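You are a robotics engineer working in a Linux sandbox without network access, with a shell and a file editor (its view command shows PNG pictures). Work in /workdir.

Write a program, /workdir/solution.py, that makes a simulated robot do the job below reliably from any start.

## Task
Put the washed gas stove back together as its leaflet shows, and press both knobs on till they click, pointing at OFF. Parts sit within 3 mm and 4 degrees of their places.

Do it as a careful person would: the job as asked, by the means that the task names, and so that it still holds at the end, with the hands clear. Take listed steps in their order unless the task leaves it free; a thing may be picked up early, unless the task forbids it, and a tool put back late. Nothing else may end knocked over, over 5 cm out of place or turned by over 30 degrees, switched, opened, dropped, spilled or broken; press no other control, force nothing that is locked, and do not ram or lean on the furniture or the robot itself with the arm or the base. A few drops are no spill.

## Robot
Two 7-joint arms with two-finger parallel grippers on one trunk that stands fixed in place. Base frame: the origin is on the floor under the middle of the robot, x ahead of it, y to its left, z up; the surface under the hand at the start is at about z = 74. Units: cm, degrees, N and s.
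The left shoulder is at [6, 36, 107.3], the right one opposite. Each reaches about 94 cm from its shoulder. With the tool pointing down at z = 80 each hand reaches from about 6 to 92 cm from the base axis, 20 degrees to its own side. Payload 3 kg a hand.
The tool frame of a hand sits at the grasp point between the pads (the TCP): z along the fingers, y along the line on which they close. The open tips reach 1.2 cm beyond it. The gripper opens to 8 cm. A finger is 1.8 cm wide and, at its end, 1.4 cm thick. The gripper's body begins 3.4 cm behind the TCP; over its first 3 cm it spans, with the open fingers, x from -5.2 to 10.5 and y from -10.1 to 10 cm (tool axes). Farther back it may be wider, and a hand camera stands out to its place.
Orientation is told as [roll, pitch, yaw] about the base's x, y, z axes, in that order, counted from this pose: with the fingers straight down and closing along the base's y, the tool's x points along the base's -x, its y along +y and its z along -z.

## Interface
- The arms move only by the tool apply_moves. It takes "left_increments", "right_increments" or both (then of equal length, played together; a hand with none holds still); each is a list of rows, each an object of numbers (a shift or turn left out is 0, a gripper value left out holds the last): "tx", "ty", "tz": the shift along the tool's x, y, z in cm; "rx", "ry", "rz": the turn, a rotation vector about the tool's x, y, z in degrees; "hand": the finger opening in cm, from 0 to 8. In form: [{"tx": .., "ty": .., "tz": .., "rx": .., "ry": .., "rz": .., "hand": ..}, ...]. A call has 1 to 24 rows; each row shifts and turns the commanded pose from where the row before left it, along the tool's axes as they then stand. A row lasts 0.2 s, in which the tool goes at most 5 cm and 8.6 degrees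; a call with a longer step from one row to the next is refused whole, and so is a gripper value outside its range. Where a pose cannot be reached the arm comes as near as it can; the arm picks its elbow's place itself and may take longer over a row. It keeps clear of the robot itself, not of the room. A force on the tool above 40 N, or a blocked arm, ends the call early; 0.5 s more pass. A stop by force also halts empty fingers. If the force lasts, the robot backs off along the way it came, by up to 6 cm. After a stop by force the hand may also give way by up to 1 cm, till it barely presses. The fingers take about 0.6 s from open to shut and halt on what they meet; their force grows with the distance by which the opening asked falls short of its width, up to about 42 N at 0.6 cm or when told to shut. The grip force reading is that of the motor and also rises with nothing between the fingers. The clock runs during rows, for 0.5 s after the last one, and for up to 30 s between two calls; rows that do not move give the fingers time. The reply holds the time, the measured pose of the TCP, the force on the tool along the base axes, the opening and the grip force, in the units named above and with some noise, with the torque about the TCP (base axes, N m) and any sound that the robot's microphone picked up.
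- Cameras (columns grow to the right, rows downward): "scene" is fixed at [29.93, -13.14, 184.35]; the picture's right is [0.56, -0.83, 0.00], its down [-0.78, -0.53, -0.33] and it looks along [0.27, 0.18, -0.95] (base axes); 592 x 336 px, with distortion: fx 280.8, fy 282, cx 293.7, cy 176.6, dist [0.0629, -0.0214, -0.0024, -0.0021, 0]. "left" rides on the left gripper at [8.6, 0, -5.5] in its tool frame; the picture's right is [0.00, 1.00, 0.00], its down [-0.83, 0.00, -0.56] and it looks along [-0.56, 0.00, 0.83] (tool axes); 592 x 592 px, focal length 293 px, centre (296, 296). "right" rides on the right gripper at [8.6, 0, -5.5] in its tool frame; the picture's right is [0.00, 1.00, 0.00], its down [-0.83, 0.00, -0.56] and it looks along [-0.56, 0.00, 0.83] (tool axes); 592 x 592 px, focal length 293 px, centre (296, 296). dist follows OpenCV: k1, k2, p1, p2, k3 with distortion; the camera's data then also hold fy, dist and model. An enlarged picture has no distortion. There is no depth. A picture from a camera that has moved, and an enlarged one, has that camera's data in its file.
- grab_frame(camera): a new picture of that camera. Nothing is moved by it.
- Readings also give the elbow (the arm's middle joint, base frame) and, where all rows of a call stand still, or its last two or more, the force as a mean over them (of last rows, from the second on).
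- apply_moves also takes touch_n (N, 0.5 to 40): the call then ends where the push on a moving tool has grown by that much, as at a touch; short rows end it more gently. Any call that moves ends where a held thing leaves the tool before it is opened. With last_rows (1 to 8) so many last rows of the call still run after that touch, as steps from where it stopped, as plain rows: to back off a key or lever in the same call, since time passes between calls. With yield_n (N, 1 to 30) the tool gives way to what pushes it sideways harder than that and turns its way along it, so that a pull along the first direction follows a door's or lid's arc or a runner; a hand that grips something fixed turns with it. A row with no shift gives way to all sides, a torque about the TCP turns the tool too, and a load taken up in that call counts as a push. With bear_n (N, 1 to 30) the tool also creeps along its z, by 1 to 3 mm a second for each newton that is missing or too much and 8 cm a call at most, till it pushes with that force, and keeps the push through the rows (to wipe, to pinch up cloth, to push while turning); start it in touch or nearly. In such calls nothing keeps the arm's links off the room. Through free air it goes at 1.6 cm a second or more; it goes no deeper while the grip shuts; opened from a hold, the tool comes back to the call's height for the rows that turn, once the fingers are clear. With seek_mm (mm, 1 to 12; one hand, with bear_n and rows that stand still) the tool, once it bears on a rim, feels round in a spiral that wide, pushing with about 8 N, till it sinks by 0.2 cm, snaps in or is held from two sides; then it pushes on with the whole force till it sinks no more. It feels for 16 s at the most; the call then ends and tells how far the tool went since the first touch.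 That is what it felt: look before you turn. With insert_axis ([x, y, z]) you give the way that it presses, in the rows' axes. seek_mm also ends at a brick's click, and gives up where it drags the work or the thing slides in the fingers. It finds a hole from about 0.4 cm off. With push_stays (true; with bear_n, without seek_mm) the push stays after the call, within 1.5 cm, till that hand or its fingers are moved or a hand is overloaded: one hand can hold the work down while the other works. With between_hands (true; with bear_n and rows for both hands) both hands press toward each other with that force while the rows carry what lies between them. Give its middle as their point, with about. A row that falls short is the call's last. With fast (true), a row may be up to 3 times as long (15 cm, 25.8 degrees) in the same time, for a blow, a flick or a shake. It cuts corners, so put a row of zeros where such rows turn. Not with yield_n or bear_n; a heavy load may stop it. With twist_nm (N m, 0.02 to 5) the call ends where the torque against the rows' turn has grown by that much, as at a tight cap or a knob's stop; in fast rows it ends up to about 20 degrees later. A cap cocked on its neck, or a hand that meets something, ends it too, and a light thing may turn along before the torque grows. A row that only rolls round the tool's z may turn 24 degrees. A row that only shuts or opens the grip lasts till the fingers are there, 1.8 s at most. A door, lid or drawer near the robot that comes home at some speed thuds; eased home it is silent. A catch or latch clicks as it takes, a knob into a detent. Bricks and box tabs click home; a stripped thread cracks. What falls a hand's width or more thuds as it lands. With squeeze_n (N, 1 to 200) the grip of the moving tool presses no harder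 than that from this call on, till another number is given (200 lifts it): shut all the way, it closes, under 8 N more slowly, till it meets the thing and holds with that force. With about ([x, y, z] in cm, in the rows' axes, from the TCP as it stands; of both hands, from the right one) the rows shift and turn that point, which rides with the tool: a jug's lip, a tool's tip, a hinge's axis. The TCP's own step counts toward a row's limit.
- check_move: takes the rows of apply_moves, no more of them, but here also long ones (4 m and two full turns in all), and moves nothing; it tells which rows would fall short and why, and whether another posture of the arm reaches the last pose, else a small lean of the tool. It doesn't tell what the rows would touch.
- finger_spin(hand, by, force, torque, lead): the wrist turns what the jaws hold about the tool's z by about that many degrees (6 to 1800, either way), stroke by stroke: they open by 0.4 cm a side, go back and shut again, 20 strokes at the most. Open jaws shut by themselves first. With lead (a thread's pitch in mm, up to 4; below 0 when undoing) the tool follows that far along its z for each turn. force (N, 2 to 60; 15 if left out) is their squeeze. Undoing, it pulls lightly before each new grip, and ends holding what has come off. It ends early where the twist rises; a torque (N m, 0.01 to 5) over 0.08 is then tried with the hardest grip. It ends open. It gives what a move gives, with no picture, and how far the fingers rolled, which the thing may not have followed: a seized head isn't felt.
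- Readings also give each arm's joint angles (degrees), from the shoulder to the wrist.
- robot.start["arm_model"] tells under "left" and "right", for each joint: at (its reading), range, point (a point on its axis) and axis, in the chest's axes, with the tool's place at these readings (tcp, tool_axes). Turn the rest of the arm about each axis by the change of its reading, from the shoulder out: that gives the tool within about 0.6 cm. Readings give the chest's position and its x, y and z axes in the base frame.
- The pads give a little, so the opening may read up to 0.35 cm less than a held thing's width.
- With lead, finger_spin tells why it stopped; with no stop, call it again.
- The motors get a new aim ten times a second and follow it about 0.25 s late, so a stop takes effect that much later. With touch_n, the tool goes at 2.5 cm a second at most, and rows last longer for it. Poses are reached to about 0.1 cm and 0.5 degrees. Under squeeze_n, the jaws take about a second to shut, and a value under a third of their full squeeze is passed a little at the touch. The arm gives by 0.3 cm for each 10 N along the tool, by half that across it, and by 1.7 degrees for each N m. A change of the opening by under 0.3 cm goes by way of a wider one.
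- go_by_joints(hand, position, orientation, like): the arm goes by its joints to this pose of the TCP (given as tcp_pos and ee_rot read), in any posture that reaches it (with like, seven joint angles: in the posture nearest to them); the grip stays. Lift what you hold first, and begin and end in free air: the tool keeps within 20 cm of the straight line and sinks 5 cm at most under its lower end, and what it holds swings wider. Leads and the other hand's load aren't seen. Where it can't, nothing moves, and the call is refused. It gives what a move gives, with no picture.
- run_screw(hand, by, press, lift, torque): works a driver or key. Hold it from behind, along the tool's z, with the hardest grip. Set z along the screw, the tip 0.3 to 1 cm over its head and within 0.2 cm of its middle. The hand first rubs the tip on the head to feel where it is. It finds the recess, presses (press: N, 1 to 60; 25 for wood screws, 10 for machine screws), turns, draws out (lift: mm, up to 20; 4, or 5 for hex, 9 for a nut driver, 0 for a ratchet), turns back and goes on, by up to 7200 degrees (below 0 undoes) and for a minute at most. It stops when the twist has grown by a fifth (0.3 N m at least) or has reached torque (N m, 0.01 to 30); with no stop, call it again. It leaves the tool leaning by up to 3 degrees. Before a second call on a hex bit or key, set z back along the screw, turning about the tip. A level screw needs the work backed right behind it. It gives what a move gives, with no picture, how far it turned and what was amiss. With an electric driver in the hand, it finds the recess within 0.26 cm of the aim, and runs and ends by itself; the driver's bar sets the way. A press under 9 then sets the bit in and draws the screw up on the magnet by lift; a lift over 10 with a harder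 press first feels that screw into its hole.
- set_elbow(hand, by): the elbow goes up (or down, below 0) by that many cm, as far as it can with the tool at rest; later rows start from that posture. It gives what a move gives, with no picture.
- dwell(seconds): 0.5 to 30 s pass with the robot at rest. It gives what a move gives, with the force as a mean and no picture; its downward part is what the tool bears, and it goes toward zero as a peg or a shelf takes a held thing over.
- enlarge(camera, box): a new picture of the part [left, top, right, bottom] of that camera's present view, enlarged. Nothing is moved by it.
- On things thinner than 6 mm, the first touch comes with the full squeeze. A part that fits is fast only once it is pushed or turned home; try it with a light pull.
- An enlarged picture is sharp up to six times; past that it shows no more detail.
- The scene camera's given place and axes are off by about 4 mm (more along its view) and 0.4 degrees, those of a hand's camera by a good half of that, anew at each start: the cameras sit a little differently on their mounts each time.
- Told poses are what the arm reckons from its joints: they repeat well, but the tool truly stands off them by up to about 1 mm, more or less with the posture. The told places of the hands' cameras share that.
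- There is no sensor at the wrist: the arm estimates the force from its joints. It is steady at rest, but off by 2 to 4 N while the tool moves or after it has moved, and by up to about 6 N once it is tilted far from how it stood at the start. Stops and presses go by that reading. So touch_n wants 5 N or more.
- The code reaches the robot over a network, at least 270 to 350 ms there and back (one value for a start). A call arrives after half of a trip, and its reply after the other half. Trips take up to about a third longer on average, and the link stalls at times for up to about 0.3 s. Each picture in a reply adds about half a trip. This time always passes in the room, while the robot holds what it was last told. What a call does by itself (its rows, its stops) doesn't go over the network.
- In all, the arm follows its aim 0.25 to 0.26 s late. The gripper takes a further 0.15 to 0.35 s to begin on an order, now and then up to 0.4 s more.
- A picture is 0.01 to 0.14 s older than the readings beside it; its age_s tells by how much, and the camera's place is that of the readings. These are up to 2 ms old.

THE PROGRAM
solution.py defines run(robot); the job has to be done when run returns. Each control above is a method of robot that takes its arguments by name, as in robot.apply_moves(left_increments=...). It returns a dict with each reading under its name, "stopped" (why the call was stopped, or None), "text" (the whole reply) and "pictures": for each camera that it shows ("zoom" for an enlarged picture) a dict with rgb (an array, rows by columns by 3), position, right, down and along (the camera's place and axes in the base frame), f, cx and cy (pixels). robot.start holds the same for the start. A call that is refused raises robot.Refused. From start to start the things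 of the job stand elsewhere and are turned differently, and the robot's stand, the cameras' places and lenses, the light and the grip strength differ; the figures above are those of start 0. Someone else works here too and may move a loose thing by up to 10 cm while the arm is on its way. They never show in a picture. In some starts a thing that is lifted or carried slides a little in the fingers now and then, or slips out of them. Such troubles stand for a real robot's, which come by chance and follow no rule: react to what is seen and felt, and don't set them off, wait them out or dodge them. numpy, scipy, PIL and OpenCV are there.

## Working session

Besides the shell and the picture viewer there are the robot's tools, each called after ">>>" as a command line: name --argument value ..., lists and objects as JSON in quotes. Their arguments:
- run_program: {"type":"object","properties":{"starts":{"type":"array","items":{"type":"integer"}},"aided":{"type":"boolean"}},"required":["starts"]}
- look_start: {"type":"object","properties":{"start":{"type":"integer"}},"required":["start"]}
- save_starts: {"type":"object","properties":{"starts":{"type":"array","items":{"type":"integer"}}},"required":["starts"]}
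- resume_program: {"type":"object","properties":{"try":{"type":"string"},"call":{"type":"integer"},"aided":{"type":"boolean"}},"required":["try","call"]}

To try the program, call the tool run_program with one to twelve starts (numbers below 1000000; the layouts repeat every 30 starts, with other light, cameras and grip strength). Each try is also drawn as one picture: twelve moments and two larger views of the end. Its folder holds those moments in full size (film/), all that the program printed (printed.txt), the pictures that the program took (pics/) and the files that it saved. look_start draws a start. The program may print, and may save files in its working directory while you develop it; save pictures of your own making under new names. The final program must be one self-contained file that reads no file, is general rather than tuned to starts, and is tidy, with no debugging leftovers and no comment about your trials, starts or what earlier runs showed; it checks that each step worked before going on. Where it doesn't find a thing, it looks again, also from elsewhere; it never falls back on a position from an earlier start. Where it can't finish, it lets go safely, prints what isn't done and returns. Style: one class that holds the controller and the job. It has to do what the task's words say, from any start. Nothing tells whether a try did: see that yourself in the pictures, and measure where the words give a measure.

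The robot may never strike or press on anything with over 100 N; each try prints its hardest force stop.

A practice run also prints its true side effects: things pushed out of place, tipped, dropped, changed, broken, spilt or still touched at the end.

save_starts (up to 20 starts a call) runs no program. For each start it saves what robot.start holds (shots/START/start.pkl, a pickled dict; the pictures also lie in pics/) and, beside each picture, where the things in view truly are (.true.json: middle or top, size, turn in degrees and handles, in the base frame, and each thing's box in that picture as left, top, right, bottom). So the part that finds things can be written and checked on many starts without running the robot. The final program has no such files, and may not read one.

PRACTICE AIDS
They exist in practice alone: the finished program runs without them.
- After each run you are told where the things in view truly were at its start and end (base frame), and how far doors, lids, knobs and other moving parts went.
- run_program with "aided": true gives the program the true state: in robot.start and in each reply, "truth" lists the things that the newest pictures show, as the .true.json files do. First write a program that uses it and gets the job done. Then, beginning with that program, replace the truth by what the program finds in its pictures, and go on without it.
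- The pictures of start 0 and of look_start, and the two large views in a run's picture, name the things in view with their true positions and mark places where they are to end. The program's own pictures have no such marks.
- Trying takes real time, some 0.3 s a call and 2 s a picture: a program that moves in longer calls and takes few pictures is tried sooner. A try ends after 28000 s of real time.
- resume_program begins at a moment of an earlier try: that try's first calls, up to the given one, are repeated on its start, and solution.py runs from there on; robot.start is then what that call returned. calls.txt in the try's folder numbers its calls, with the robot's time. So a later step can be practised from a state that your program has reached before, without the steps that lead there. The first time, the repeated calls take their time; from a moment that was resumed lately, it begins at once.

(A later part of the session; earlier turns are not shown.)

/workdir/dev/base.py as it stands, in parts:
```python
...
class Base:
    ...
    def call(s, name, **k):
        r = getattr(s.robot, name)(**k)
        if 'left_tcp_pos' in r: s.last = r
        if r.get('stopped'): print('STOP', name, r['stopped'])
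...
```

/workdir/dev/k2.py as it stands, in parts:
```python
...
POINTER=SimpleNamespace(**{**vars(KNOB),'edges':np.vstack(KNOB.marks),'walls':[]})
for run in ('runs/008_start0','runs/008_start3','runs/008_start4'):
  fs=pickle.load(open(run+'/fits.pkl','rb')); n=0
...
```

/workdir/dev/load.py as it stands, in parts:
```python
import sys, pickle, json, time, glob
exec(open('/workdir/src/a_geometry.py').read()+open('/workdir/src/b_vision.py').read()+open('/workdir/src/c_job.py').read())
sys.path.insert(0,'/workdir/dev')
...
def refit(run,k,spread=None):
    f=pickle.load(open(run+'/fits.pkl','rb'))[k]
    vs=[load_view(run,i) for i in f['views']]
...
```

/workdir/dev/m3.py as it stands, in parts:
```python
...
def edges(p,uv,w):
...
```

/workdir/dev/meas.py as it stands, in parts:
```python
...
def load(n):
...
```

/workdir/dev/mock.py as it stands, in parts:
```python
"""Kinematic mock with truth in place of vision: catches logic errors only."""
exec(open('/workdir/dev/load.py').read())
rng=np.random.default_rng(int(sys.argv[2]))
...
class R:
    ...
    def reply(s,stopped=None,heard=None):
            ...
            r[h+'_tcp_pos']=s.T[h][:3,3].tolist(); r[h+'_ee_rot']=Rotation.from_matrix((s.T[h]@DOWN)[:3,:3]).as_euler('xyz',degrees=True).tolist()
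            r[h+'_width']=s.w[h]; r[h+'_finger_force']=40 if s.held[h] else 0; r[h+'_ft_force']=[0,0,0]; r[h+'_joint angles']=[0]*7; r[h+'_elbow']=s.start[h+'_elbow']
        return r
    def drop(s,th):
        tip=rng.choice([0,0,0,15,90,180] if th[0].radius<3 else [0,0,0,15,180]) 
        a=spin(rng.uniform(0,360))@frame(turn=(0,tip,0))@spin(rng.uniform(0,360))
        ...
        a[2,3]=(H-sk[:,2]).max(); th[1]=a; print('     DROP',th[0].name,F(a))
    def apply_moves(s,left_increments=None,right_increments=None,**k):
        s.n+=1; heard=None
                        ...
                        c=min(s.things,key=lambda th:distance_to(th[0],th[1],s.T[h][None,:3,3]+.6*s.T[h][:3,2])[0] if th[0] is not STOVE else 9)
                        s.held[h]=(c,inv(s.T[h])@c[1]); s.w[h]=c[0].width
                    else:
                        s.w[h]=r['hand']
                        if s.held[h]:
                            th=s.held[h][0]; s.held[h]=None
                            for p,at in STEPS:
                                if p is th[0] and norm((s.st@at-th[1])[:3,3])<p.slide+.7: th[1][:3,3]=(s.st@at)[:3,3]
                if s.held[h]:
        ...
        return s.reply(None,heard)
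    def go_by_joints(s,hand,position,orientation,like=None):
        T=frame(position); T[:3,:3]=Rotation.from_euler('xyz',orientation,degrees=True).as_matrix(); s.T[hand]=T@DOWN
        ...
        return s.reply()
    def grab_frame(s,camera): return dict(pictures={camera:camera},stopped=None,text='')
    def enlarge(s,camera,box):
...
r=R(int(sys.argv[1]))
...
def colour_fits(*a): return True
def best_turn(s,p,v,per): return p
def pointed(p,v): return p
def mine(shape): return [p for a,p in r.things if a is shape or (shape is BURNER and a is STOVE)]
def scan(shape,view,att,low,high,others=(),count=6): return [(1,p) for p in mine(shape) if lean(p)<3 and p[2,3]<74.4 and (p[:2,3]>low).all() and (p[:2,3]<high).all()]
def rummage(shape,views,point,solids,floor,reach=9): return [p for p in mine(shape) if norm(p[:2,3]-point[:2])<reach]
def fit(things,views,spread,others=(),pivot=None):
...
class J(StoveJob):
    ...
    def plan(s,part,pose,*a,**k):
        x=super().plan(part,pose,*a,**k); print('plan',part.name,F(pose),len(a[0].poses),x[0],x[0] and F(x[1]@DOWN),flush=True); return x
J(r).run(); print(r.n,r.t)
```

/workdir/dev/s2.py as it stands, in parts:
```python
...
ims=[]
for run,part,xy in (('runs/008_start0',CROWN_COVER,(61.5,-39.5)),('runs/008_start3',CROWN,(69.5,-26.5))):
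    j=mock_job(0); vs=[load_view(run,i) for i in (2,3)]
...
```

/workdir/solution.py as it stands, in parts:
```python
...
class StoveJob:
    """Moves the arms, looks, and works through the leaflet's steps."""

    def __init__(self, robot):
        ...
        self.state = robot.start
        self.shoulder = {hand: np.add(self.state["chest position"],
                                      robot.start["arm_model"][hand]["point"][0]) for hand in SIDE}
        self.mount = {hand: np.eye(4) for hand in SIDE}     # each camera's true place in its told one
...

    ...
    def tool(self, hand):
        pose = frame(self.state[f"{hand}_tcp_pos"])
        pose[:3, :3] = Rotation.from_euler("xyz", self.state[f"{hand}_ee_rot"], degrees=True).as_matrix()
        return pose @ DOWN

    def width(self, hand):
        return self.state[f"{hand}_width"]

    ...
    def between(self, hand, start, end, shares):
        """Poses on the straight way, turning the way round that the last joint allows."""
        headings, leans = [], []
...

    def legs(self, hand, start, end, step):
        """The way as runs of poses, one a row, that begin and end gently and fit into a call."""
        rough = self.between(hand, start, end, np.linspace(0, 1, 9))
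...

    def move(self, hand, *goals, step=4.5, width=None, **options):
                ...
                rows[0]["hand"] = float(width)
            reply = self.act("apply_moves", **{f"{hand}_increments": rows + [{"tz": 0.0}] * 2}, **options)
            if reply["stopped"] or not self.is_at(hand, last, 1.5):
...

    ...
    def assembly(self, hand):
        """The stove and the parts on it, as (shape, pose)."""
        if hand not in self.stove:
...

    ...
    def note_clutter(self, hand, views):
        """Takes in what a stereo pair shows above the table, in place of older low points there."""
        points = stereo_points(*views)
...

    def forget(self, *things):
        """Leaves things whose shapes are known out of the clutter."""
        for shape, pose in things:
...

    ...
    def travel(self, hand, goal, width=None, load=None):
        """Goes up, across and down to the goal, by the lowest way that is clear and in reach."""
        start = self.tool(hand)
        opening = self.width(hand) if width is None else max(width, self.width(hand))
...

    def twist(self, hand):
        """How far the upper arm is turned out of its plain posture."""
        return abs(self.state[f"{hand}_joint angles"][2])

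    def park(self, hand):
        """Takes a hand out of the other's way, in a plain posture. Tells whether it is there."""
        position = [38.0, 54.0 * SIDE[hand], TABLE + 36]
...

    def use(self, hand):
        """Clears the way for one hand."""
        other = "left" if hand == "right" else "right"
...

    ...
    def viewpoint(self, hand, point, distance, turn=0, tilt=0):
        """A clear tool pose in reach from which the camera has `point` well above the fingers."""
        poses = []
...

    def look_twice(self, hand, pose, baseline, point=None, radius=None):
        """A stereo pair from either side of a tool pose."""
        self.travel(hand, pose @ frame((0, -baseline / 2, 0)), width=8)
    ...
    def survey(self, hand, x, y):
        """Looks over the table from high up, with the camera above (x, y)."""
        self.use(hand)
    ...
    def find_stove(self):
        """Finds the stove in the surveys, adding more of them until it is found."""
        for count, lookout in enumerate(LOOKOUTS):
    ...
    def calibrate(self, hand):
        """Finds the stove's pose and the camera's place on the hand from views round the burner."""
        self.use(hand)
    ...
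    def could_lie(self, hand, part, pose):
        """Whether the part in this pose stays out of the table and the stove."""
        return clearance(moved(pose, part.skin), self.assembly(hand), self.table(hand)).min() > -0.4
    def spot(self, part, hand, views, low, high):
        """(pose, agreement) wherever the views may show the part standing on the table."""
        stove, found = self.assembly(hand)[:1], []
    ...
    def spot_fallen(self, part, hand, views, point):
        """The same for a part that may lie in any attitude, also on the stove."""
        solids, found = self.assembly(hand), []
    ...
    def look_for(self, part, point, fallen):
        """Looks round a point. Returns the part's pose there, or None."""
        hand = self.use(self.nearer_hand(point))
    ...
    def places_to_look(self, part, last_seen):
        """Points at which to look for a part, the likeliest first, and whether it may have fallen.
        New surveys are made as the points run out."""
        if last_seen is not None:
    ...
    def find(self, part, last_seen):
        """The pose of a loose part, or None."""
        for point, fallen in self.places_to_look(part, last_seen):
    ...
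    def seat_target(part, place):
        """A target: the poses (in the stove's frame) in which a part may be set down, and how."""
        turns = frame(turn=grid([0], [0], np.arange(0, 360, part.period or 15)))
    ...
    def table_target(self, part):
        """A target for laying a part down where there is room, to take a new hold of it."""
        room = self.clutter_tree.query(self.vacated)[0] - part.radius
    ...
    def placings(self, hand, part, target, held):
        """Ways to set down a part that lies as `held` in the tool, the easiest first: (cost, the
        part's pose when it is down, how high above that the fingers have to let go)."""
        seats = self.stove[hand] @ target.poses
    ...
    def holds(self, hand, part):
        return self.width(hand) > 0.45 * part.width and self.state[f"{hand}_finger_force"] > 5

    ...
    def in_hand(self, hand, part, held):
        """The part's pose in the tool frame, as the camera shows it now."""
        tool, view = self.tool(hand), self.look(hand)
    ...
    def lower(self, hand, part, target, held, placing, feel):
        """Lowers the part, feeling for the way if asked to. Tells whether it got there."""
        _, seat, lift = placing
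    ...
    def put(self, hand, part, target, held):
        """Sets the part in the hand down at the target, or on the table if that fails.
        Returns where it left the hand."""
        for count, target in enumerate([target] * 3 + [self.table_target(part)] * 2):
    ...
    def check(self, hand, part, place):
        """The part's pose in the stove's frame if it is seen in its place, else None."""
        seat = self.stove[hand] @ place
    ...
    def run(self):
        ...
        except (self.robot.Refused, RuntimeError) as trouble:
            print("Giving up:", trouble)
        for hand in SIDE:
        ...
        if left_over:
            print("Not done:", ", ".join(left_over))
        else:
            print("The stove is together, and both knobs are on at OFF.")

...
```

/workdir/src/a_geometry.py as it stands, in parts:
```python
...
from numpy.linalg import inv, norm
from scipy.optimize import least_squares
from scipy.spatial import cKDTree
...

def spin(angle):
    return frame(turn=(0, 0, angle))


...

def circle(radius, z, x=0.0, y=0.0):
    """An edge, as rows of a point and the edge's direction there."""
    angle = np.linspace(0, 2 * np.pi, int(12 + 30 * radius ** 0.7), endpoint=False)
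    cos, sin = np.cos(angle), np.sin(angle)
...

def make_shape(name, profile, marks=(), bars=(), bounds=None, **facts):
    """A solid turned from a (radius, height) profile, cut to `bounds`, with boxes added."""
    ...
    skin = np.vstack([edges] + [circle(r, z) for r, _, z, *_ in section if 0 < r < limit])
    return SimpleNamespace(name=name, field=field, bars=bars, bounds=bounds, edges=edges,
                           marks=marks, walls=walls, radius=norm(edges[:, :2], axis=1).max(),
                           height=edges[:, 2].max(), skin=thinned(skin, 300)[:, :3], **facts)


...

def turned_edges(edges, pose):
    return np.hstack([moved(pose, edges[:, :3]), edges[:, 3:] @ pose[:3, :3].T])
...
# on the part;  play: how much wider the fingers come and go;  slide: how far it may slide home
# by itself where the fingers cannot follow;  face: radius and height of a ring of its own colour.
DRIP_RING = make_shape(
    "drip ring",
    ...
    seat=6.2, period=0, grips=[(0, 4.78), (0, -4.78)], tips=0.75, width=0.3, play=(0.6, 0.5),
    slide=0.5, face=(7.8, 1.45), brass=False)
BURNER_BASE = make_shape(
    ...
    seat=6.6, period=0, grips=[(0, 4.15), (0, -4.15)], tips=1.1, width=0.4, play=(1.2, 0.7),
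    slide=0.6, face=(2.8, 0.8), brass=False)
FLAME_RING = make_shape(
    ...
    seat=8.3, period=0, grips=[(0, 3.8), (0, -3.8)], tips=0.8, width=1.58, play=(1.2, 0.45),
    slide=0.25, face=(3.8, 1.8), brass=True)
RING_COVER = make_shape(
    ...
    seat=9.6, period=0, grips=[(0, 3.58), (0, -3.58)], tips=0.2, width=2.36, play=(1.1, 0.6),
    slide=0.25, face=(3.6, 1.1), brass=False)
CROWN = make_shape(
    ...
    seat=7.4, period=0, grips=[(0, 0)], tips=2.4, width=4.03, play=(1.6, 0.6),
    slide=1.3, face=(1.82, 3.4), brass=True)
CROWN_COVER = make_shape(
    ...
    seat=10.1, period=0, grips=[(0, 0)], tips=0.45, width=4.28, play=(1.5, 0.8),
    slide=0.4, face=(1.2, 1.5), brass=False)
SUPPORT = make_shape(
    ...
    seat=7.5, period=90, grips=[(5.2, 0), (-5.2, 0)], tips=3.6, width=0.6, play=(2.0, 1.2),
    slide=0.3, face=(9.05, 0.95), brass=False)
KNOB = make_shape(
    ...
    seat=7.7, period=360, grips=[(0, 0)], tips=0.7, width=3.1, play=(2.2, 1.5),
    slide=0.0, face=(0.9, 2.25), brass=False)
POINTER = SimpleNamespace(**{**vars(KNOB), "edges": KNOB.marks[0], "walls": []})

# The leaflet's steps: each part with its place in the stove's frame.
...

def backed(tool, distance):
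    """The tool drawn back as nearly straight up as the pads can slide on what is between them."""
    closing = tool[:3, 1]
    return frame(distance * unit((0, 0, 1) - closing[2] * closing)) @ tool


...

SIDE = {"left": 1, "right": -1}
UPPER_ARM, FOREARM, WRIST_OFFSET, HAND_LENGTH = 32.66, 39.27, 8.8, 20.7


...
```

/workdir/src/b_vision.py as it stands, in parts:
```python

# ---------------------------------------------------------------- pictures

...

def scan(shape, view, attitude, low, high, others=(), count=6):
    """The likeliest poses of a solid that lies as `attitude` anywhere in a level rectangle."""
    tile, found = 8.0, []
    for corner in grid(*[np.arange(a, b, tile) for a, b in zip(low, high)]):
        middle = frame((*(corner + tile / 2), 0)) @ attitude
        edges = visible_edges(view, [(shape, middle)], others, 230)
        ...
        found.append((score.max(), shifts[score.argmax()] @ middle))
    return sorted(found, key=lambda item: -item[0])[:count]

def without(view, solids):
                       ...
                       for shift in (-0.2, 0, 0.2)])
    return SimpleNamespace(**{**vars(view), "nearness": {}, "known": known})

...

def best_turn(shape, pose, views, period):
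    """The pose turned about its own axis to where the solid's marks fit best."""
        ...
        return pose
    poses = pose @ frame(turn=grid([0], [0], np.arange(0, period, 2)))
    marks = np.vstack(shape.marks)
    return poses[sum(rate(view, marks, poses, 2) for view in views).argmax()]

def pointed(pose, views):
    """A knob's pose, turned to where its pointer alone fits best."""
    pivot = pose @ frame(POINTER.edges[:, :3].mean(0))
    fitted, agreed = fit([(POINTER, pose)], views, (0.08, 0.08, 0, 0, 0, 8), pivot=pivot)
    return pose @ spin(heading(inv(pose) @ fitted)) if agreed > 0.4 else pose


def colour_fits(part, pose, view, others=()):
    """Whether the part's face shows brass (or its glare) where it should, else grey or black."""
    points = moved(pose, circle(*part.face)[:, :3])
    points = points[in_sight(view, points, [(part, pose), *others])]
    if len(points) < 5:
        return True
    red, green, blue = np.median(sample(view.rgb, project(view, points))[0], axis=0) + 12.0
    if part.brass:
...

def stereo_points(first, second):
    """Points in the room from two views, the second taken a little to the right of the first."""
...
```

View /workdir/dev/o.png

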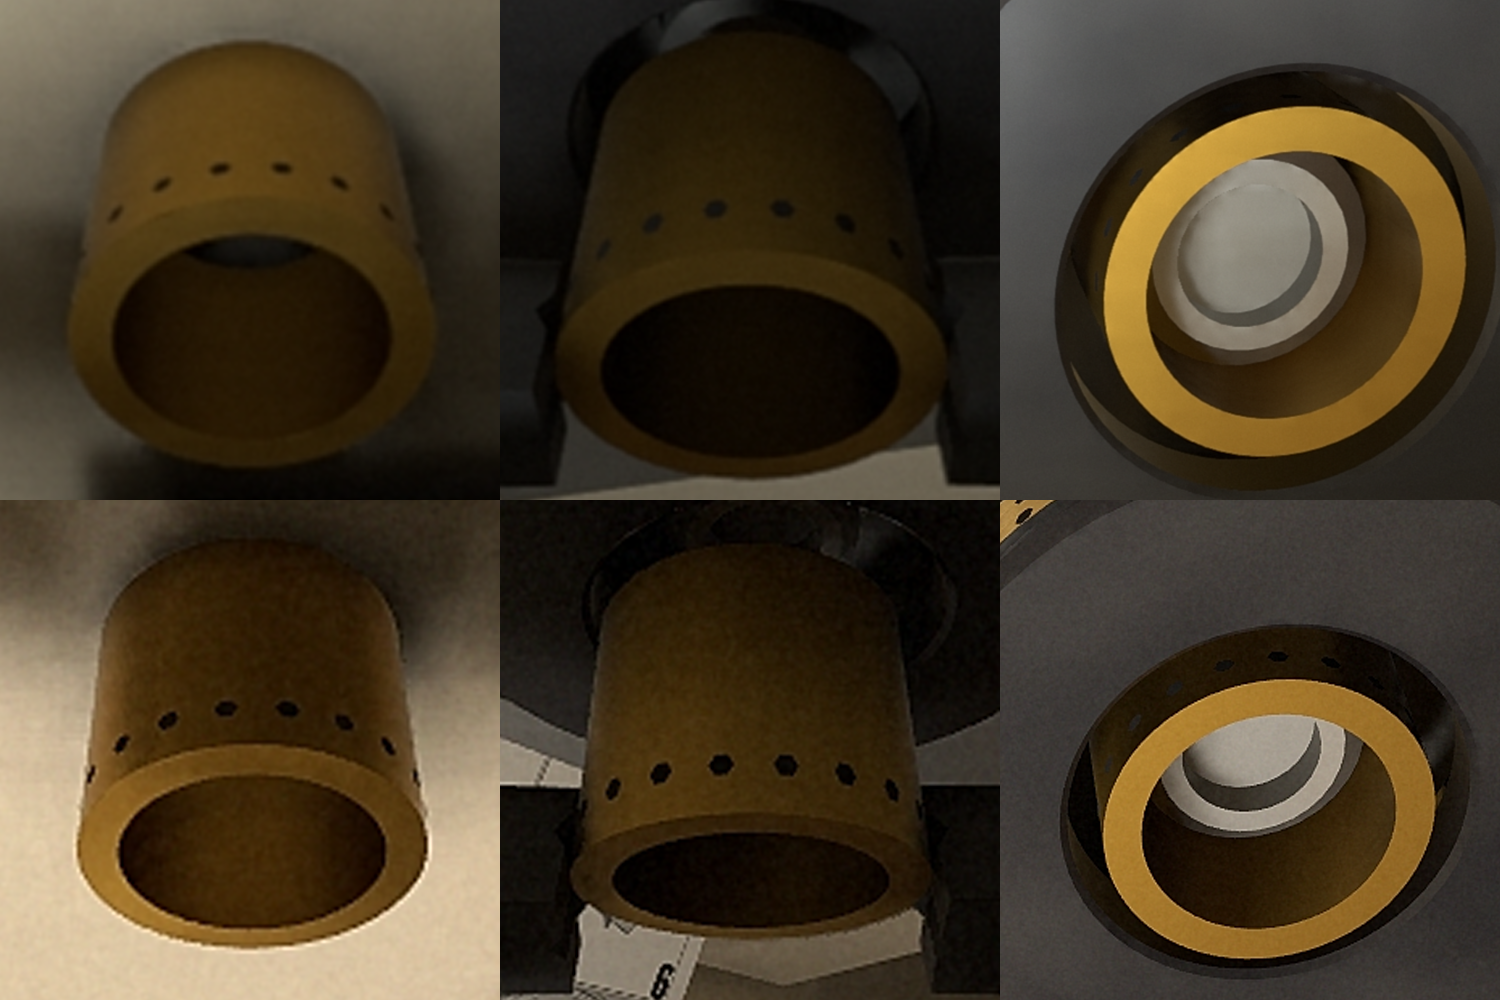

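```bash
cd /workdir && cp -r src src_v009 && cat > /tmp/edit.py <<'EOF'
def sub(p, pairs):
    s=open(p).read()
    for a,b in pairs:
        assert s.count(a)==1,(p,a,s.count(a))
        s=s.replace(a,b)
    open(p,'w').write(s)
def between(p,a,b,new):
    s=open(p).read(); assert s.count(a)==1,(a,s.count(a)); i=s.index(a); j=s.index(b,i) if b else len(s)
    open(p,'w').write(s[:i]+new+s[j:])
EOF
python3 - <<'EOF'
exec(open('/tmp/edit.py').read())
sub('src/a_geometry.py',[
("""    return SimpleNamespace(name=name, field=field, bars=bars, bounds=bounds, edges=edges,
                           marks=marks, walls=walls, radius=norm(edges[:, :2], axis=1).max(),
                           height=edges[:, 2].max(), skin=thinned(skin, 300)[:, :3], **facts)
""","""    shape = SimpleNamespace(
        name=name, field=field, bars=bars, bounds=bounds, edges=edges, marks=marks, walls=walls,
        radius=norm(edges[:, :2], axis=1).max(), height=edges[:, 2].max(),
        skin=thinned(skin, 300)[:, :3], side=np.eye(4), angles=range(0, 360, 15), brass=False)
    return variant(shape, **facts)
"""),
("def make_shape(name","def variant(thing, **changes):\n    return SimpleNamespace(**{**vars(thing), **changes})\n\n\ndef make_shape(name"),
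("""def turned_edges(edges, pose):""",'''def upside_down(shape, pose):
    return pose @ frame((0, 0, shape.height), (180, 0, 0))


def turned_edges(edges, pose):'''),
("""radius and height of a ring of its own colour.
""","""radius and height of a ring of its own colour;
# under: the radius of the grip, the tips and the width where it is taken by its underside.
"""),
("face=(7.8, 1.45), brass=False)","face=(7.8, 1.45), under=(6.63, 0.15, 3.94))"),
("face=(2.8, 0.8), brass=False)","face=(2.8, 0.8), under=(2.86, 1.1, 3.08))"),
("face=(3.8, 1.8), brass=True)","face=(3.8, 1.8), under=(3.8, 0.4, 1.58), brass=True)"),
("face=(3.6, 1.1), brass=False)","face=(3.6, 1.1), under=(3.58, 0.1, 2.36))"),
("face=(1.82, 3.4), brass=True)","face=(1.82, 3.4), under=(0, 2.0, 4.03), brass=True)"),
("face=(1.2, 1.5), brass=False)","face=(1.2, 1.5), under=(0, 0.15, 4.28))"),
("face=(9.05, 0.95), brass=False)","face=(9.05, 0.95), under=(9.03, 3.7, 0.65), angles=SUPPORT_ARMS)"),
("face=(0.9, 2.25), brass=False)","face=(0.9, 2.25), under=(0, 1.1, 3.8))"),
("""POINTER = SimpleNamespace(**{**vars(KNOB), "edges": KNOB.marks[0], "walls": []})
""","""POINTER = variant(KNOB, edges=KNOB.marks[0], walls=[])
CROWN_PORTS = circle(2.07, 2.85, count=240)[:, :3]
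"""),
("def circle(radius, z, x=0.0, y=0.0):","def circle(radius, z, x=0.0, y=0.0, count=None):"),
("np.linspace(0, 2 * np.pi, int(12 + 30 * radius ** 0.7), endpoint=False)","np.linspace(0, 2 * np.pi, count or int(12 + 30 * radius ** 0.7), endpoint=False)"),
('''def backed(tool, distance):
    """The tool drawn back as nearly straight up as the pads can slide on what is between them."""
    closing = tool[:3, 1]
    return frame(distance * unit((0, 0, 1) - closing[2] * closing)) @ tool
''','''def backed(tool, distance, up=(0, 0, 1)):
    """The tool drawn back as nearly straight up as the pads can slide on what is between them."""
    closing = tool[:3, 1]
    return frame(distance * unit(up - (closing @ up) * closing)) @ tool


def from_below(part):
    """The part, with the facts that count when it is taken by its underside."""
    radius, tips, width = part.under
    return variant(part, side=upside_down(part, np.eye(4)), grips={(0, radius), (0, -radius)},
                   tips=tips, width=width, play=(1.2, 0.7),
                   angles=range(0, 360, 90 if part is SUPPORT else 15))


def grasps(part, most_tilt):
    """(tilt, tool pose in the part's frame) for each way to take hold of the part."""
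    found = []
    for (x, y), tilt in itertools.product(part.grips, range(-most_tilt, most_tilt + 1, 8)):
        slope = np.radians(abs(tilt))
        height = part.tips + 1.2 * np.cos(slope) + 0.7 * np.sin(slope)
        tools = part.side @ spin(part.angles) @ frame((x, y, height), (0, tilt, 0)) @ DOWN
        if distance_to(part, np.eye(4), moved(tools[0], BODY_POINTS)).min() > 0.6:
            found += [(tilt, tool) for tool in tools]
    return found
'''),
("""def spin(angle):
    return frame(turn=(0, 0, angle))
""","""def spin(angle):
    return frame(turn=np.multiply.outer(angle, (0, 0, 1)))
"""),
('SIDE = {"left": 1, "right": -1}\n','SIDE = {"left": 1, "right": -1}\nOTHER = {"left": "right", "right": "left"}\n'),
])
sub('src/b_vision.py',[
('''    return SimpleNamespace(**{**vars(view), "nearness": {}, "known": known})''','''    return variant(view, nearness={}, known=known)'''),
("def best_turn(shape, pose, views, period):","def best_turn(shape, pose, views, period, blur=2):"),
("    poses = pose @ frame(turn=grid([0], [0], np.arange(0, period, 2)))","    poses = pose @ spin(np.arange(0, period, 2))"),
("sum(rate(view, marks, poses, 2) for view in views)","sum(rate(view, marks, poses, blur) for view in views)"),
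('''    pivot = pose @ frame(POINTER.edges[:, :3].mean(0))
    fitted, agreed = fit([(POINTER, pose)], views, (0.08, 0.08, 0, 0, 0, 8), pivot=pivot)
    return pose @ spin(heading(inv(pose) @ fitted)) if agreed > 0.4 else pose
''','''    middle = frame(POINTER.edges[:, :3].mean(0))
    fitted, agreed = best_of(
        fit([(POINTER, guess)], views, (0.08, 0.08, 0, 0, 0, 8), pivot=guess @ middle)
        for guess in (pose, best_turn(KNOB, pose, views, 360, blur=6)))
    return pose @ spin(heading(inv(pose) @ fitted)) if agreed > 0.4 else pose


def ported(pose, views, others):
    """The crown's pose, or that pose upside down if its flame ports show at the other end."""
    def spottiness(pose):
        points, spots = moved(pose, CROWN_PORTS), []
        for view in views:
            red = np.log(sample(view.rgb, project(view, points))[0, :, 0] + 16.0)
            seen = in_sight(view, points, [(CROWN, pose), *others])
            spots.append((median_filter(red, 15, mode="wrap") - red)[binary_erosion(seen, [1] * 15)])
        return np.concatenate(spots).clip(0).sum() / (sum(map(len, spots)) + 10)

    turned = upside_down(CROWN, pose)
    return turned if spottiness(turned) > 0.003 + spottiness(pose) else pose
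'''),
('''def stereo_points(first, second):''','''def appeared(before, after, level):
    """Points on a level where a fixed camera shows something new, the plainest first."""
    def busyness(picture):
        smooth = cv2.GaussianBlur(np.log(picture["rgb"].astype(np.float32) + 16), (0, 0), 1)
        return cv2.GaussianBlur(abs(cv2.Laplacian(smooth, cv2.CV_32F)).mean(2), (0, 0), 3)

    gain = busyness(after) - busyness(before)
    row, column = np.nonzero((gain == cv2.dilate(gain, np.ones((25, 25)))) & (gain > 0.005))
    rays = np.c_[column - after["cx"], row - after["cy"], np.full(len(row), after["f"])]
    rays = rays[np.argsort(-gain[row, column])] @ [after[k] for k in ("right", "down", "along")]
    return after["position"] + rays * (level - after["position"][2]) / rays[:, 2:]


def stereo_points(first, second):'''),
])
sub('src/a_geometry.py',[("from scipy.optimize","from scipy.ndimage import binary_erosion, median_filter\nfrom scipy.optimize")])
EOF
cat > dev/c1.py <<'EOF'
exec(open('/workdir/dev/load.py').read())
import inspect
src=open('/workdir/src/b_vision.py').read(); i=src.index('def ported'); j=src.index('def colour_fits')
exec(src[i:j].replace("    return turned if","    print('%.4f %.4f'%(spottiness(pose),spottiness(turned)),end=' ')\n    return turned if"))
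for run in sorted(glob.glob('runs/009*'))+['runs/008_start0','runs/008_start3','runs/008_start4']:
    fs=pickle.load(open(run+'/fits.pkl','rb'))
    for k,f in enumerate(fs):
        if f['things'][0][0]=='crown' and f['who'] in('pick','in_hand','inspect','spot') and f['result'][1]>.6 and f['views'][0]>3:
            f,vs=refit(run,k); ported(f['result'][0],vs,f['others']); print(f['who'],end=' | ')
    print()
EOF
OMP_NUM_THREADS=1 python3 dev/c1.py
```

```text
0.0287 0.0017 spot | 0.1032 0.0033 pick | 0.1291 0.0102 in_hand | 0.0511 0.0300 inspect | 
0.0101 0.0013 spot | 0.0617 0.0036 pick | 0.1124 0.0082 in_hand | 0.0399 0.0115 inspect | 
0.0285 0.0023 spot | 0.1266 0.0053 pick | 0.1637 0.0176 in_hand | 0.1627 0.0143 in_hand | 0.0894 0.0314 inspect | 
0.1010 0.0069 spot | 0.2177 0.0133 pick | 0.3057 0.0194 in_hand | 0.1262 0.0000 inspect | 
0.0697 0.0047 spot | 0.1784 0.0069 pick | 0.1977 0.0182 in_hand | 0.0901 0.0000 inspect | 
0.0364 0.0045 spot | 0.1109 0.0060 pick | 0.1215 0.0180 in_hand | 0.0630 0.0229 inspect | 
0.0309 0.0073 spot | 0.0746 0.0116 pick | 0.1299 0.0274 in_hand | 0.0496 0.0400 inspect | 
```

```bash
cd /workdir && sed -i 's/spottiness(turned) > 0.003 + spottiness(pose)/spottiness(turned) > 0.003 + 2 * spottiness(pose)/' src/b_vision.py && cat > src/c_job.py <<'EOF'


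# ---------------------------------------------------------------- the job

TABLE = 74.0                    # about; the stove's fit tells it closely
LOOKOUTS = [("left", 58, 30), ("right", 58, -28), ("left", 36, 32), ("right", 36, -30),
            ("left", 52, 0), ("left", 62, 48), ("right", 60, -52), ("right", 36, 0)]
HOVER = 3.5                     # height over a grasp or a seat from which the hand looks again
PLAIN_POSTURE = [-30, -34, 0, 147, 0, 67, -30]      # joint angles of a parked arm
FAINT, LIKELY, SURE = 0.3, 0.47, 0.55               # how well a thing's edges agree with pictures


class StoveJob:
    """Moves the arms, looks, and works through the leaflet's steps."""

    def __init__(self, robot):
        self.robot = robot
        self.state = robot.start
        self.shoulder = {hand: np.add(self.state["chest position"],
                                      robot.start["arm_model"][hand]["point"][0]) for hand in SIDE}
        self.mount = {hand: np.eye(4) for hand in SIDE}     # a camera's true place in its told one
        self.stove = {}                                     # the stove's pose as each arm finds it
        self.placed = []                                    # parts that are on, in its frame
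        self.first_overview = None                          # the scene before anything is moved
        self.surveys = []                                   # (hand, views) of the table
        self.clutter = np.zeros((0, 3))                     # points of whatever else stands about
        self.clutter_tree = cKDTree(self.clutter)
        self.vacated = []                                   # where parts have lain on the table
        self.clicks = 0

    # ------------------------------------------------------------ moving

    def act(self, control, **arguments):
        reply = getattr(self.robot, control)(**arguments)
        if "left_tcp_pos" in reply:
            self.state = reply
        self.clicks += "snap" in str(reply.get("heard"))
        return reply

    def play(self, hand, rows, **options):
        return self.act("apply_moves", **{f"{hand}_increments": rows}, **options)

    def tool(self, hand):
        turn = Rotation.from_euler("xyz", self.state[f"{hand}_ee_rot"], degrees=True)
        return frame(self.state[f"{hand}_tcp_pos"], turn.as_rotvec(degrees=True)) @ DOWN

    def width(self, hand):
        return self.state[f"{hand}_width"]

    def twist(self, hand):
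        """How far the upper arm is turned out of its plain posture."""
        return abs(self.state[f"{hand}_joint angles"][2])

    def strain(self, hand, poses):
        return strain(self.shoulder[hand], SIDE[hand], poses)

    def bearing(self, hand, point):
        x, y = point[:2] - self.shoulder[hand][:2]
        return np.degrees(np.arctan2(y, x))

    def between(self, hand, start, end, shares):
        """Poses on the straight way, turning the way round that the last joint allows."""
        headings, leans = [], []
        for pose in (start, end):
            middle = self.bearing(hand, pose[:3, 3]) - 45 * SIDE[hand]
            headings.append(middle + wrap(heading(pose @ DOWN) - middle))
            leans.append(rotation_of(spin(-headings[-1]) @ pose @ DOWN))
        ends = np.c_[[start[:3, 3], end[:3, 3]], np.outer(headings, (0, 0, 1)), leans]
        mixed = ends[0] + np.outer(shares, ends[1] - ends[0])
        return frame(mixed[:, :3], mixed[:, 3:6]) @ frame(turn=mixed[:, 6:]) @ DOWN

    def legs(self, hand, start, end, step):
        """The way as runs of poses, one a row, that begin and end gently and fit into a call."""
        rough = self.between(hand, start, end, np.linspace(0, 1, 9))
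        turn = 8 * max(norm(rotation_of(inv(a) @ b)) for a, b in itertools.pairwise(rough))
        rows = max(norm(end[:3, 3] - start[:3, 3]) / step, turn / 7.5, 0.01)
        count = int(np.ceil(rows / 18))
        pace = np.r_[0.3, 0.7, np.ones(max(0, int(np.ceil(rows / count)) - 2)), 0.7, 0.3]
        return [list(self.between(hand, start, end, (k + np.cumsum(pace) / pace.sum()) / count))
                for k in range(count)]

    def move(self, hand, *goals, step=4.5, width=None, **options):
        """Goes straight from goal to goal, till it is stopped. Tells whether it arrived."""
        last = self.tool(hand)
        calls = [[]]
        for start, end in itertools.pairwise([last, *goals]):
            for leg in self.legs(hand, start, end, step):
                if len(calls[-1]) + len(leg) > 22:
                    calls.append([])
                calls[-1] += leg
        for poses in calls:
            rows = []
            for pose in poses:
                change = inv(last) @ pose
                values = map(float, (*change[:3, 3], *rotation_of(change)))
                rows.append(dict(zip(("tx", "ty", "tz", "rx", "ry", "rz"), values)))
                last = pose
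            if width is not None:
                rows[0]["hand"] = float(width)
            reply = self.play(hand, rows + [{"tz": 0.0}] * 2, **options)
            if reply["stopped"] or not self.is_at(hand, last, 1.5):
                return False
        return self.is_at(hand, last, 0.6)

    def is_at(self, hand, pose, within):
        off = inv(pose) @ self.tool(hand)
        return norm(off[:3, 3]) < within and norm(rotation_of(off)) < 6 * max(within, 0.5)

    def grip(self, hand, width):
        self.play(hand, [{"hand": float(np.clip(width, 0, 8))}, {"tz": 0.0}])

    def rise(self, hand, height):
        self.move(hand, raised(self.tool(hand), height), step=2.5)

    # ------------------------------------------------------------ keeping clear

    def assembly(self, hand):
        """The stove and the parts on it, as (shape, pose)."""
        if hand not in self.stove:
            return []
        return [(shape, self.stove[hand] @ at) for shape, at in [(STOVE, np.eye(4)), *self.placed]]

    def table(self, hand):
        return self.stove[hand][2, 3] if hand in self.stove else TABLE

    def note_clutter(self, hand, views):
        """Takes in what a stereo pair shows above the table, in place of older low points there."""
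        points = stereo_points(*views)
        points = points[(points[:, 2] > self.table(hand) + 0.7) & (points[:, 2] < TABLE + 40)]
        old = self.clutter
        if len(old):
            shown = np.all([sample(view.open, project(view, old))[0] > 0 for view in views], 0)
            old = old[~shown | (old[:, 2] > TABLE + 12)]
        self.clutter = np.unique(np.round(np.vstack([old, points]) / 0.6), axis=0) * 0.6
        self.forget(*self.assembly(hand))

    def forget(self, *things):
        """Leaves things whose shapes are known out of the clutter."""
        for shape, pose in things:
            if shape is STOVE:
                gap = box_distance(moved(inv(pose), self.clutter), (-15, -15, -1), (13, 15, 29))
            else:
                gap = distance_to(shape, pose, self.clutter)
            self.clutter = self.clutter[gap > 1]
        columns = self.clutter[:, None] - np.outer(np.arange(0, 9, 1.5), (0, 0, 1))
        self.clutter_tree = cKDTree(columns[columns[..., 2] > TABLE])

    def crowding(self, hand, poses, width, load=None):
        """For each tool pose, how much the hand and its load lack of the room that they should
        keep: to the table and the stove, and to the clutter."""
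        points, room = hand_points(width)
        if load is not None:
            carried = moved(load[1], thinned(load[0].edges, 150)[:, :3])
            points, room = np.vstack([points, carried]), np.r_[room, np.full(len(carried), 1.3)]
        points = moved(poses, points)
        gap = clearance(points, self.assembly(hand), self.table(hand))
        loose = self.clutter_tree.query(points, distance_upper_bound=2.5)[0]
        return np.maximum(room - gap, 0).max(-1), np.maximum(room + 0.7 - loose, 0).max(-1)

    def travel(self, hand, goal, width=None, load=None):
        """Goes up, across and down to the goal, by the lowest way that is clear and in reach.
        Tells whether it arrived; an empty hand that did not draws up."""
        start = self.tool(hand)
        opening = max(width or 0, self.width(hand))
        least, way = np.inf, []
        for lift, back in itertools.product((0, 2, 4, 7, 10, 14, 20), (0, 8, 16)):
            height = max(start[2, 3], goal[2, 3]) + lift
            above = [raised(pose, height - pose[2, 3]) for pose in (start, goal)]
            outward = [(pose[:3, 3] - self.shoulder[hand]) * (1, 1, 0) for pose in above]
            drawn = [frame(-unit(out) * np.clip(norm(out) - 66, 0, back)) @ pose
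                     for out, pose in zip(outward, above)]
            across = [above[0], *drawn, above[1]]
            poses = np.array([pose for a, b in itertools.pairwise(across)
                              if a is drawn[0] or not np.allclose(a, b)
                              for leg in self.legs(hand, a, b, 3) for pose in leg])
            cost = 50 * np.isinf(self.strain(hand, poses)).mean() + 0.01 * (lift + back / 4)
            if cost < least:
                firm, loose = self.crowding(hand, poses, opening, load)
                cost += 3 * firm.max() + loose.max()
                if cost < least:
                    least, way = cost, across
        way = [b for a, b in itertools.pairwise([start, *way, goal]) if not np.allclose(a, b)]
        arrived = self.move(hand, *(way or [goal]), width=width, step=3.5 if load else 4.5)
        if not arrived and load is None:
            self.rise(hand, max(0, TABLE + 33 - self.tool(hand)[2, 3]))
        return arrived

    def park(self, hand):
        """Takes a hand out of the other's way, in a plain posture. Tells whether it is there."""
        position = [38.0, 54.0 * SIDE[hand], TABLE + 36]
        pose = frame(position) @ DOWN
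        arrived = self.is_at(hand, pose, 2) or self.travel(hand, pose)
        if self.tool(hand)[2, 3] > TABLE + 30 and (self.twist(hand) > 10 or not arrived):
            with contextlib.suppress(self.robot.Refused):
                self.act("go_by_joints", hand=hand, position=position, orientation=[0, 0, 0],
                         like=PLAIN_POSTURE)
        return self.is_at(hand, pose, 4)

    def use(self, hand):
        """Clears the way for one hand."""
        if not (self.park(OTHER[hand]) or self.park(OTHER[hand])):
            raise RuntimeError(f"the {OTHER[hand]} arm does not get out of the way")
        if self.twist(hand) > 28:
            self.park(hand)
        return hand

    # ------------------------------------------------------------ looking

    def look(self, hand, point=None, radius=None):
        """A view of the hand's camera; enlarged round `point` if a radius is given."""
        tool = self.tool(hand)
        if radius is None:
            picture = self.act("grab_frame", camera=hand)["pictures"][hand]
        else:
            whole = self.robot.start["pictures"][hand]
            size = min(whole["rgb"].shape[:2])
            x, y, depth = moved(inv(tool @ CAMERA), np.array([point]))[0]
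            half = np.clip(whole["f"] * radius / depth, size / 10, size / 2)
            middle = np.array([whole["cx"], whole["cy"]]) + whole["f"] * np.array([x, y]) / depth
            left, top = (np.clip(middle, half, size - half) - half).astype(int).tolist()
            box = [left, top, left + int(2 * half), top + int(2 * half)]
            picture = self.act("enlarge", camera=hand, box=box)["pictures"]["zoom"]
        return make_view(picture, self.mount[hand], tool, self.width(hand))

    def viewpoint(self, hand, point, distance, turn=0, tilt=0):
        """A clear tool pose in reach from which the camera has `point` well above the fingers."""
        poses = []
        for more_tilt, farther in itertools.product(range(0, 41, 8), (0, 5, 10)):
            pose = (spin(self.bearing(hand, point)) @ frame(turn=(0, -tilt - more_tilt, 0))
                    @ spin(turn) @ DOWN)
            target = CAMERA @ np.r_[(distance + farther) * unit(np.array([0, -0.16, 1])), 1]
            poses.append(frame(point - (pose @ target)[:3]) @ pose)
        poses = np.array(poses)
        firm, loose = self.crowding(hand, raised(poses, -1), 8)
        cost = np.minimum(self.strain(hand, poses), 99) + 3 * firm + loose
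        return poses[np.argmin(cost + 0.02 * np.arange(len(poses)))]

    def look_twice(self, hand, pose, baseline, point=None, radius=None):
        """A stereo pair from either side of a tool pose."""
        self.travel(hand, pose @ frame((0, -baseline / 2, 0)), width=8)
        first = self.look(hand, point, radius)
        self.move(hand, self.tool(hand) @ frame((0, baseline, 0)))
        return [first, self.look(hand, point, radius)]

    def survey(self, hand, x, y):
        """Looks over the table from high up, with the camera above (x, y)."""
        self.use(hand)
        pose = frame(turn=(0, 8, 0)) @ DOWN
        pose[:3, 3] = np.subtract((x, y, TABLE + 42), (pose @ CAMERA)[:3, 3])
        views = self.look_twice(hand, pose, 9)
        self.note_clutter(hand, views)
        self.surveys.append((hand, views))

    def overview(self):
        """The scene camera's picture with both arms parked."""
        for hand in SIDE:
            self.park(hand)
        return self.act("grab_frame", camera="scene")["pictures"]["scene"]

    def nearer_hand(self, point):
        return min(SIDE, key=lambda hand: norm(point - self.shoulder[hand]))

    def in_reach(self, point):
        return point[0] > 20 and norm((point - self.shoulder[self.nearer_hand(point)])[:2]) < 96

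    # ------------------------------------------------------------ the stove

    def find_stove(self):
        """Finds the stove in the surveys, adding more of them until it is found."""
        self.survey(*LOOKOUTS[0])
        for lookout in LOOKOUTS[1:]:
            self.survey(*lookout)
            views = [view for _, pair in self.surveys for view in pair]
            guesses = [best_turn(STOVE, pose, views, 360) for view in views[::2]
                       for pose in scan(BURNER, view, TABLE, (30, -48), (94, 48), count=2)]
            pose, agreed = best_of(fit([(STOVE, guess)], views, (0.5, 0.5, 0.5, 0, 0, 2))
                                   for guess in guesses)
            if agreed > FAINT:
                self.stove = {hand: pose for hand in SIDE}
                self.forget((STOVE, pose))
                return
        raise RuntimeError("the stove is not found")

    def calibrate(self, hand):
        """Finds the stove's pose and the camera's place on the hand from views round the burner."""
        self.use(hand)
        stove, sights = self.stove[hand], []
        for distance, turn, tilt, radius in (
                (30, 0, 0, None), (21, 55, 0, 8.5), (21, -110, 0, 8.5), (21, -45, 0, 8.5),
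                (21, 0, -14, 8.5), (22, 0, 20, 8.5)):
            point = (stove @ (0 if radius else -4, 0, 7.5, 1))[:3]
            self.travel(hand, self.viewpoint(hand, point, distance, turn * SIDE[hand], tilt), 8)
            view = self.look(hand, point, radius)
            pose, agreed = fit([(STOVE, stove)], [view], (0.4, 0.4, 0.4, 0.3, 0.3, 0.5))
            if agreed > FAINT:
                edges = turned_edges(visible_edges(view, [(STOVE, pose)]), inv(pose))
                sights.append((view, edges, match(view, edges, pose, 3)))
        if len(sights) < 4:
            raise RuntimeError("the stove is not seen well enough")

        def poses(values):
            return frame(values[:3]) @ stove @ spin(values[3]), frame(values[4:7], values[7:])

        def misses(values):
            pose, mount = poses(values)
            rows = [values[4:] * 4]
            for view, edges, found in sights:
                where = pixels(view, moved(inv(view.told @ mount) @ pose, edges[:, :3]))
                miss = ((where - found.where) * found.normal).sum(1) - found.offset
                rows.append(miss * found.weight * found.points[:, 2] / view.f / 0.04)
            return np.concatenate(rows)

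        solution = least_squares(misses, np.zeros(10), loss="soft_l1")
        self.stove[hand], self.mount[hand] = poses(solution.x)
        for owner, views in self.surveys:
            for view in views:
                view.camera = view.told @ self.mount[owner]

    # ------------------------------------------------------------ finding a loose part

    def could_lie(self, hand, part, pose):
        """Whether the part in this pose stays out of the table and the stove."""
        return clearance(moved(pose, part.skin), self.assembly(hand), self.table(hand)).min() > -0.4

    def spot(self, part, hand, views, low, high):
        """(pose, agreement) wherever the views may show the part standing on the table."""
        stove, found = self.assembly(hand)[:1], []
        guesses = [pose for view in views
                   for pose in scan(part, view, self.table(hand), low, high, stove)
                   if colour_fits(part, pose, view, stove) and self.could_lie(hand, part, pose)]
        for count, pose in enumerate(guesses):
            if all(norm(pose[:3, 3] - earlier[:3, 3]) > 0.5 for earlier in guesses[:count]):
                pose = best_turn(part, pose, views, part.period)
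                pose, agreed = fit([(part, pose)], views, (0.2, 0.2, 0.05, 0, 0, 2), stove)
                if all(colour_fits(part, pose, view, stove) for view in views):
                    found.append((pose, agreed))
        return found

    def spot_fallen(self, part, hand, views, point):
        """The same for a part that may lie in any attitude, also on the stove."""
        solids, found = self.assembly(hand), []
        views = [without(view, solids) for view in views]
        for pose in rummage(part, views, point, solids, self.table(hand)):
            pose, _ = fit([(part, pose)], views, (0.3, 0.3, 0.3, 4, 4, 4), solids)
            pose = best_turn(part, pose, views, part.period)
            pose, agreed = fit([(part, pose)], views, (0.2, 0.2, 0.2, 3, 3, 3), solids)
            if self.could_lie(hand, part, pose) and all(
                    colour_fits(part, pose, view, solids) for view in views):
                found.append((pose, agreed))
        return found

    def close_views(self, hand, part, pose):
        point = (pose @ (0, 0, part.height / 2, 1))[:3] + (0, 0, part.height / 2)
        viewpoint = self.viewpoint(hand, point, 18 + 0.8 * part.radius, tilt=-8)
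        return self.look_twice(hand, viewpoint, 10, point, 1.2 * part.radius + 1.5)

    def look_for(self, part, point, fallen):
        """Looks round a point. Returns the part's pose there, or None."""
        hand = self.use(self.nearer_hand(point))
        solids = self.assembly(hand)
        point = np.r_[point[:2], surface_heights([point[:2]], solids, self.table(hand))]
        views = self.look_twice(hand, self.viewpoint(hand, point, 22 + part.radius), 6)
        self.note_clutter(hand, views)
        found = self.spot(part, hand, views, point[:2] - 16, point[:2] + 16)
        if fallen:
            self.travel(hand, self.viewpoint(hand, point, 22 + part.radius, -90 * SIDE[hand]))
            found += self.spot_fallen(part, hand, [*views, self.look(hand)], point)
        pose, agreed = best_of(found)
        if agreed < FAINT or not self.in_reach(pose[:3, 3]):
            return None
        if agreed > SURE and not fallen:
            return pose
        rivals = [other for other, a in found
                  if a > 0.6 * agreed and norm(other[:3, 3] - pose[:3, 3]) < 4]
        views = self.close_views(hand, part, pose)
        pose, agreed = best_of(fit([(part, rival)], views, (0.2, 0.2, 0.2, 3, 3, 3), solids)
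                               for rival in [*rivals, upside_down(part, pose)])
        if agreed < LIKELY or not all(colour_fits(part, pose, view, solids) for view in views):
            return None
        if part is CROWN:
            return ported(pose, views, solids)
        return pointed(pose, views) if part is KNOB else pose

    def places_to_look(self, part, traces):
        """Points at which to look for a part, the likeliest first, and whether it may have fallen
        there. `traces` are its last known places. New pictures are taken as the points run out."""
        yield from ((point, True) for point in traces)
        if traces:
            changes = appeared(self.first_overview, self.overview(), TABLE + 2)
            yield from ((point, True) for point in [*filter(self.in_reach, changes)][:4])
        hints = []
        for lookout in [None, *LOOKOUTS[2:], *LOOKOUTS[:2]]:
            if lookout:
                self.survey(*lookout)
            hints += [(agreed, pose[:3, 3]) for hand, views in self.surveys[-1 if lookout else 0:]
                      for pose, agreed in self.spot(part, hand, views, (24, -72), (104, 72))
                      if self.in_reach(pose[:3, 3])]
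            hints.sort(key=lambda hint: -hint[0])
            yield from ((point, bool(traces)) for agreed, point in hints if agreed > LIKELY)
        yield from ((point, True) for _, point in hints[:10])

    def find(self, part, traces):
        """The pose of a loose part, or None."""
        tried = []
        for point, fallen in self.places_to_look(part, traces):
            if all(norm((point - old)[:2]) > 4 or fallen > then for old, then in tried):
                tried.append((point, fallen))
                pose = self.look_for(part, point, fallen)
                if pose is not None:
                    return pose
        return None

    # ------------------------------------------------------------ planning a grasp

    @staticmethod
    def seat_target(part, place):
        """A target: the poses (in the stove's frame) in which a part may be set down, and how."""
        poses = place @ spin(np.arange(0, 360, part.period or 15))
        return SimpleNamespace(poses=poses, slide=part.slide, tilt=40, snaps=part is KNOB)

    def table_target(self, part):
        """A target for laying a part down where there is room, to take a new hold of it."""
        room = self.clutter_tree.query(self.vacated)[0] - part.radius
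        places = moved(inv(self.stove["left"]), np.array(self.vacated)[room >= min(2, room.max())])
        poses = frame(places[:, None] * (1, 1, 0)) @ spin(np.arange(0, 360, 15))
        return SimpleNamespace(poses=poses.reshape(-1, 4, 4), slide=0.4, tilt=64, snaps=False)

    def placings(self, hand, part, target, held):
        """Ways to set down a part that lies as `held` in the tool, the easiest first: (cost, the
        part's pose when it is down, how high above that the fingers have to let go)."""
        seats = self.stove[hand] @ target.poses
        tools = seats @ inv(held)
        costs = np.maximum(self.strain(hand, tools), self.strain(hand, raised(tools, HOVER)))
        lifts = np.arange(0, target.slide + 0.01, 0.1)
        found = []
        for k in np.argsort(costs)[:6]:
            if np.isfinite(costs[k]):
                poses = frame(grid([0], [0], lifts)) @ tools[k]
                firm, loose = self.crowding(hand, poses, part.width + part.play[1])
                level = np.argmin(firm + 0.01 * lifts)
                if firm[level] < 0.5:
                    cost = costs[k] + 4 * firm[level] + loose[level] + lifts[level]
                    found.append((cost, seats[k], lifts[level]))
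        return sorted(found, key=lambda item: item[0])

    def placing_cost(self, hand, part, target, grasp):
        placings = self.placings(hand, part, target, inv(grasp))
        return placings[0][0] if placings else np.inf

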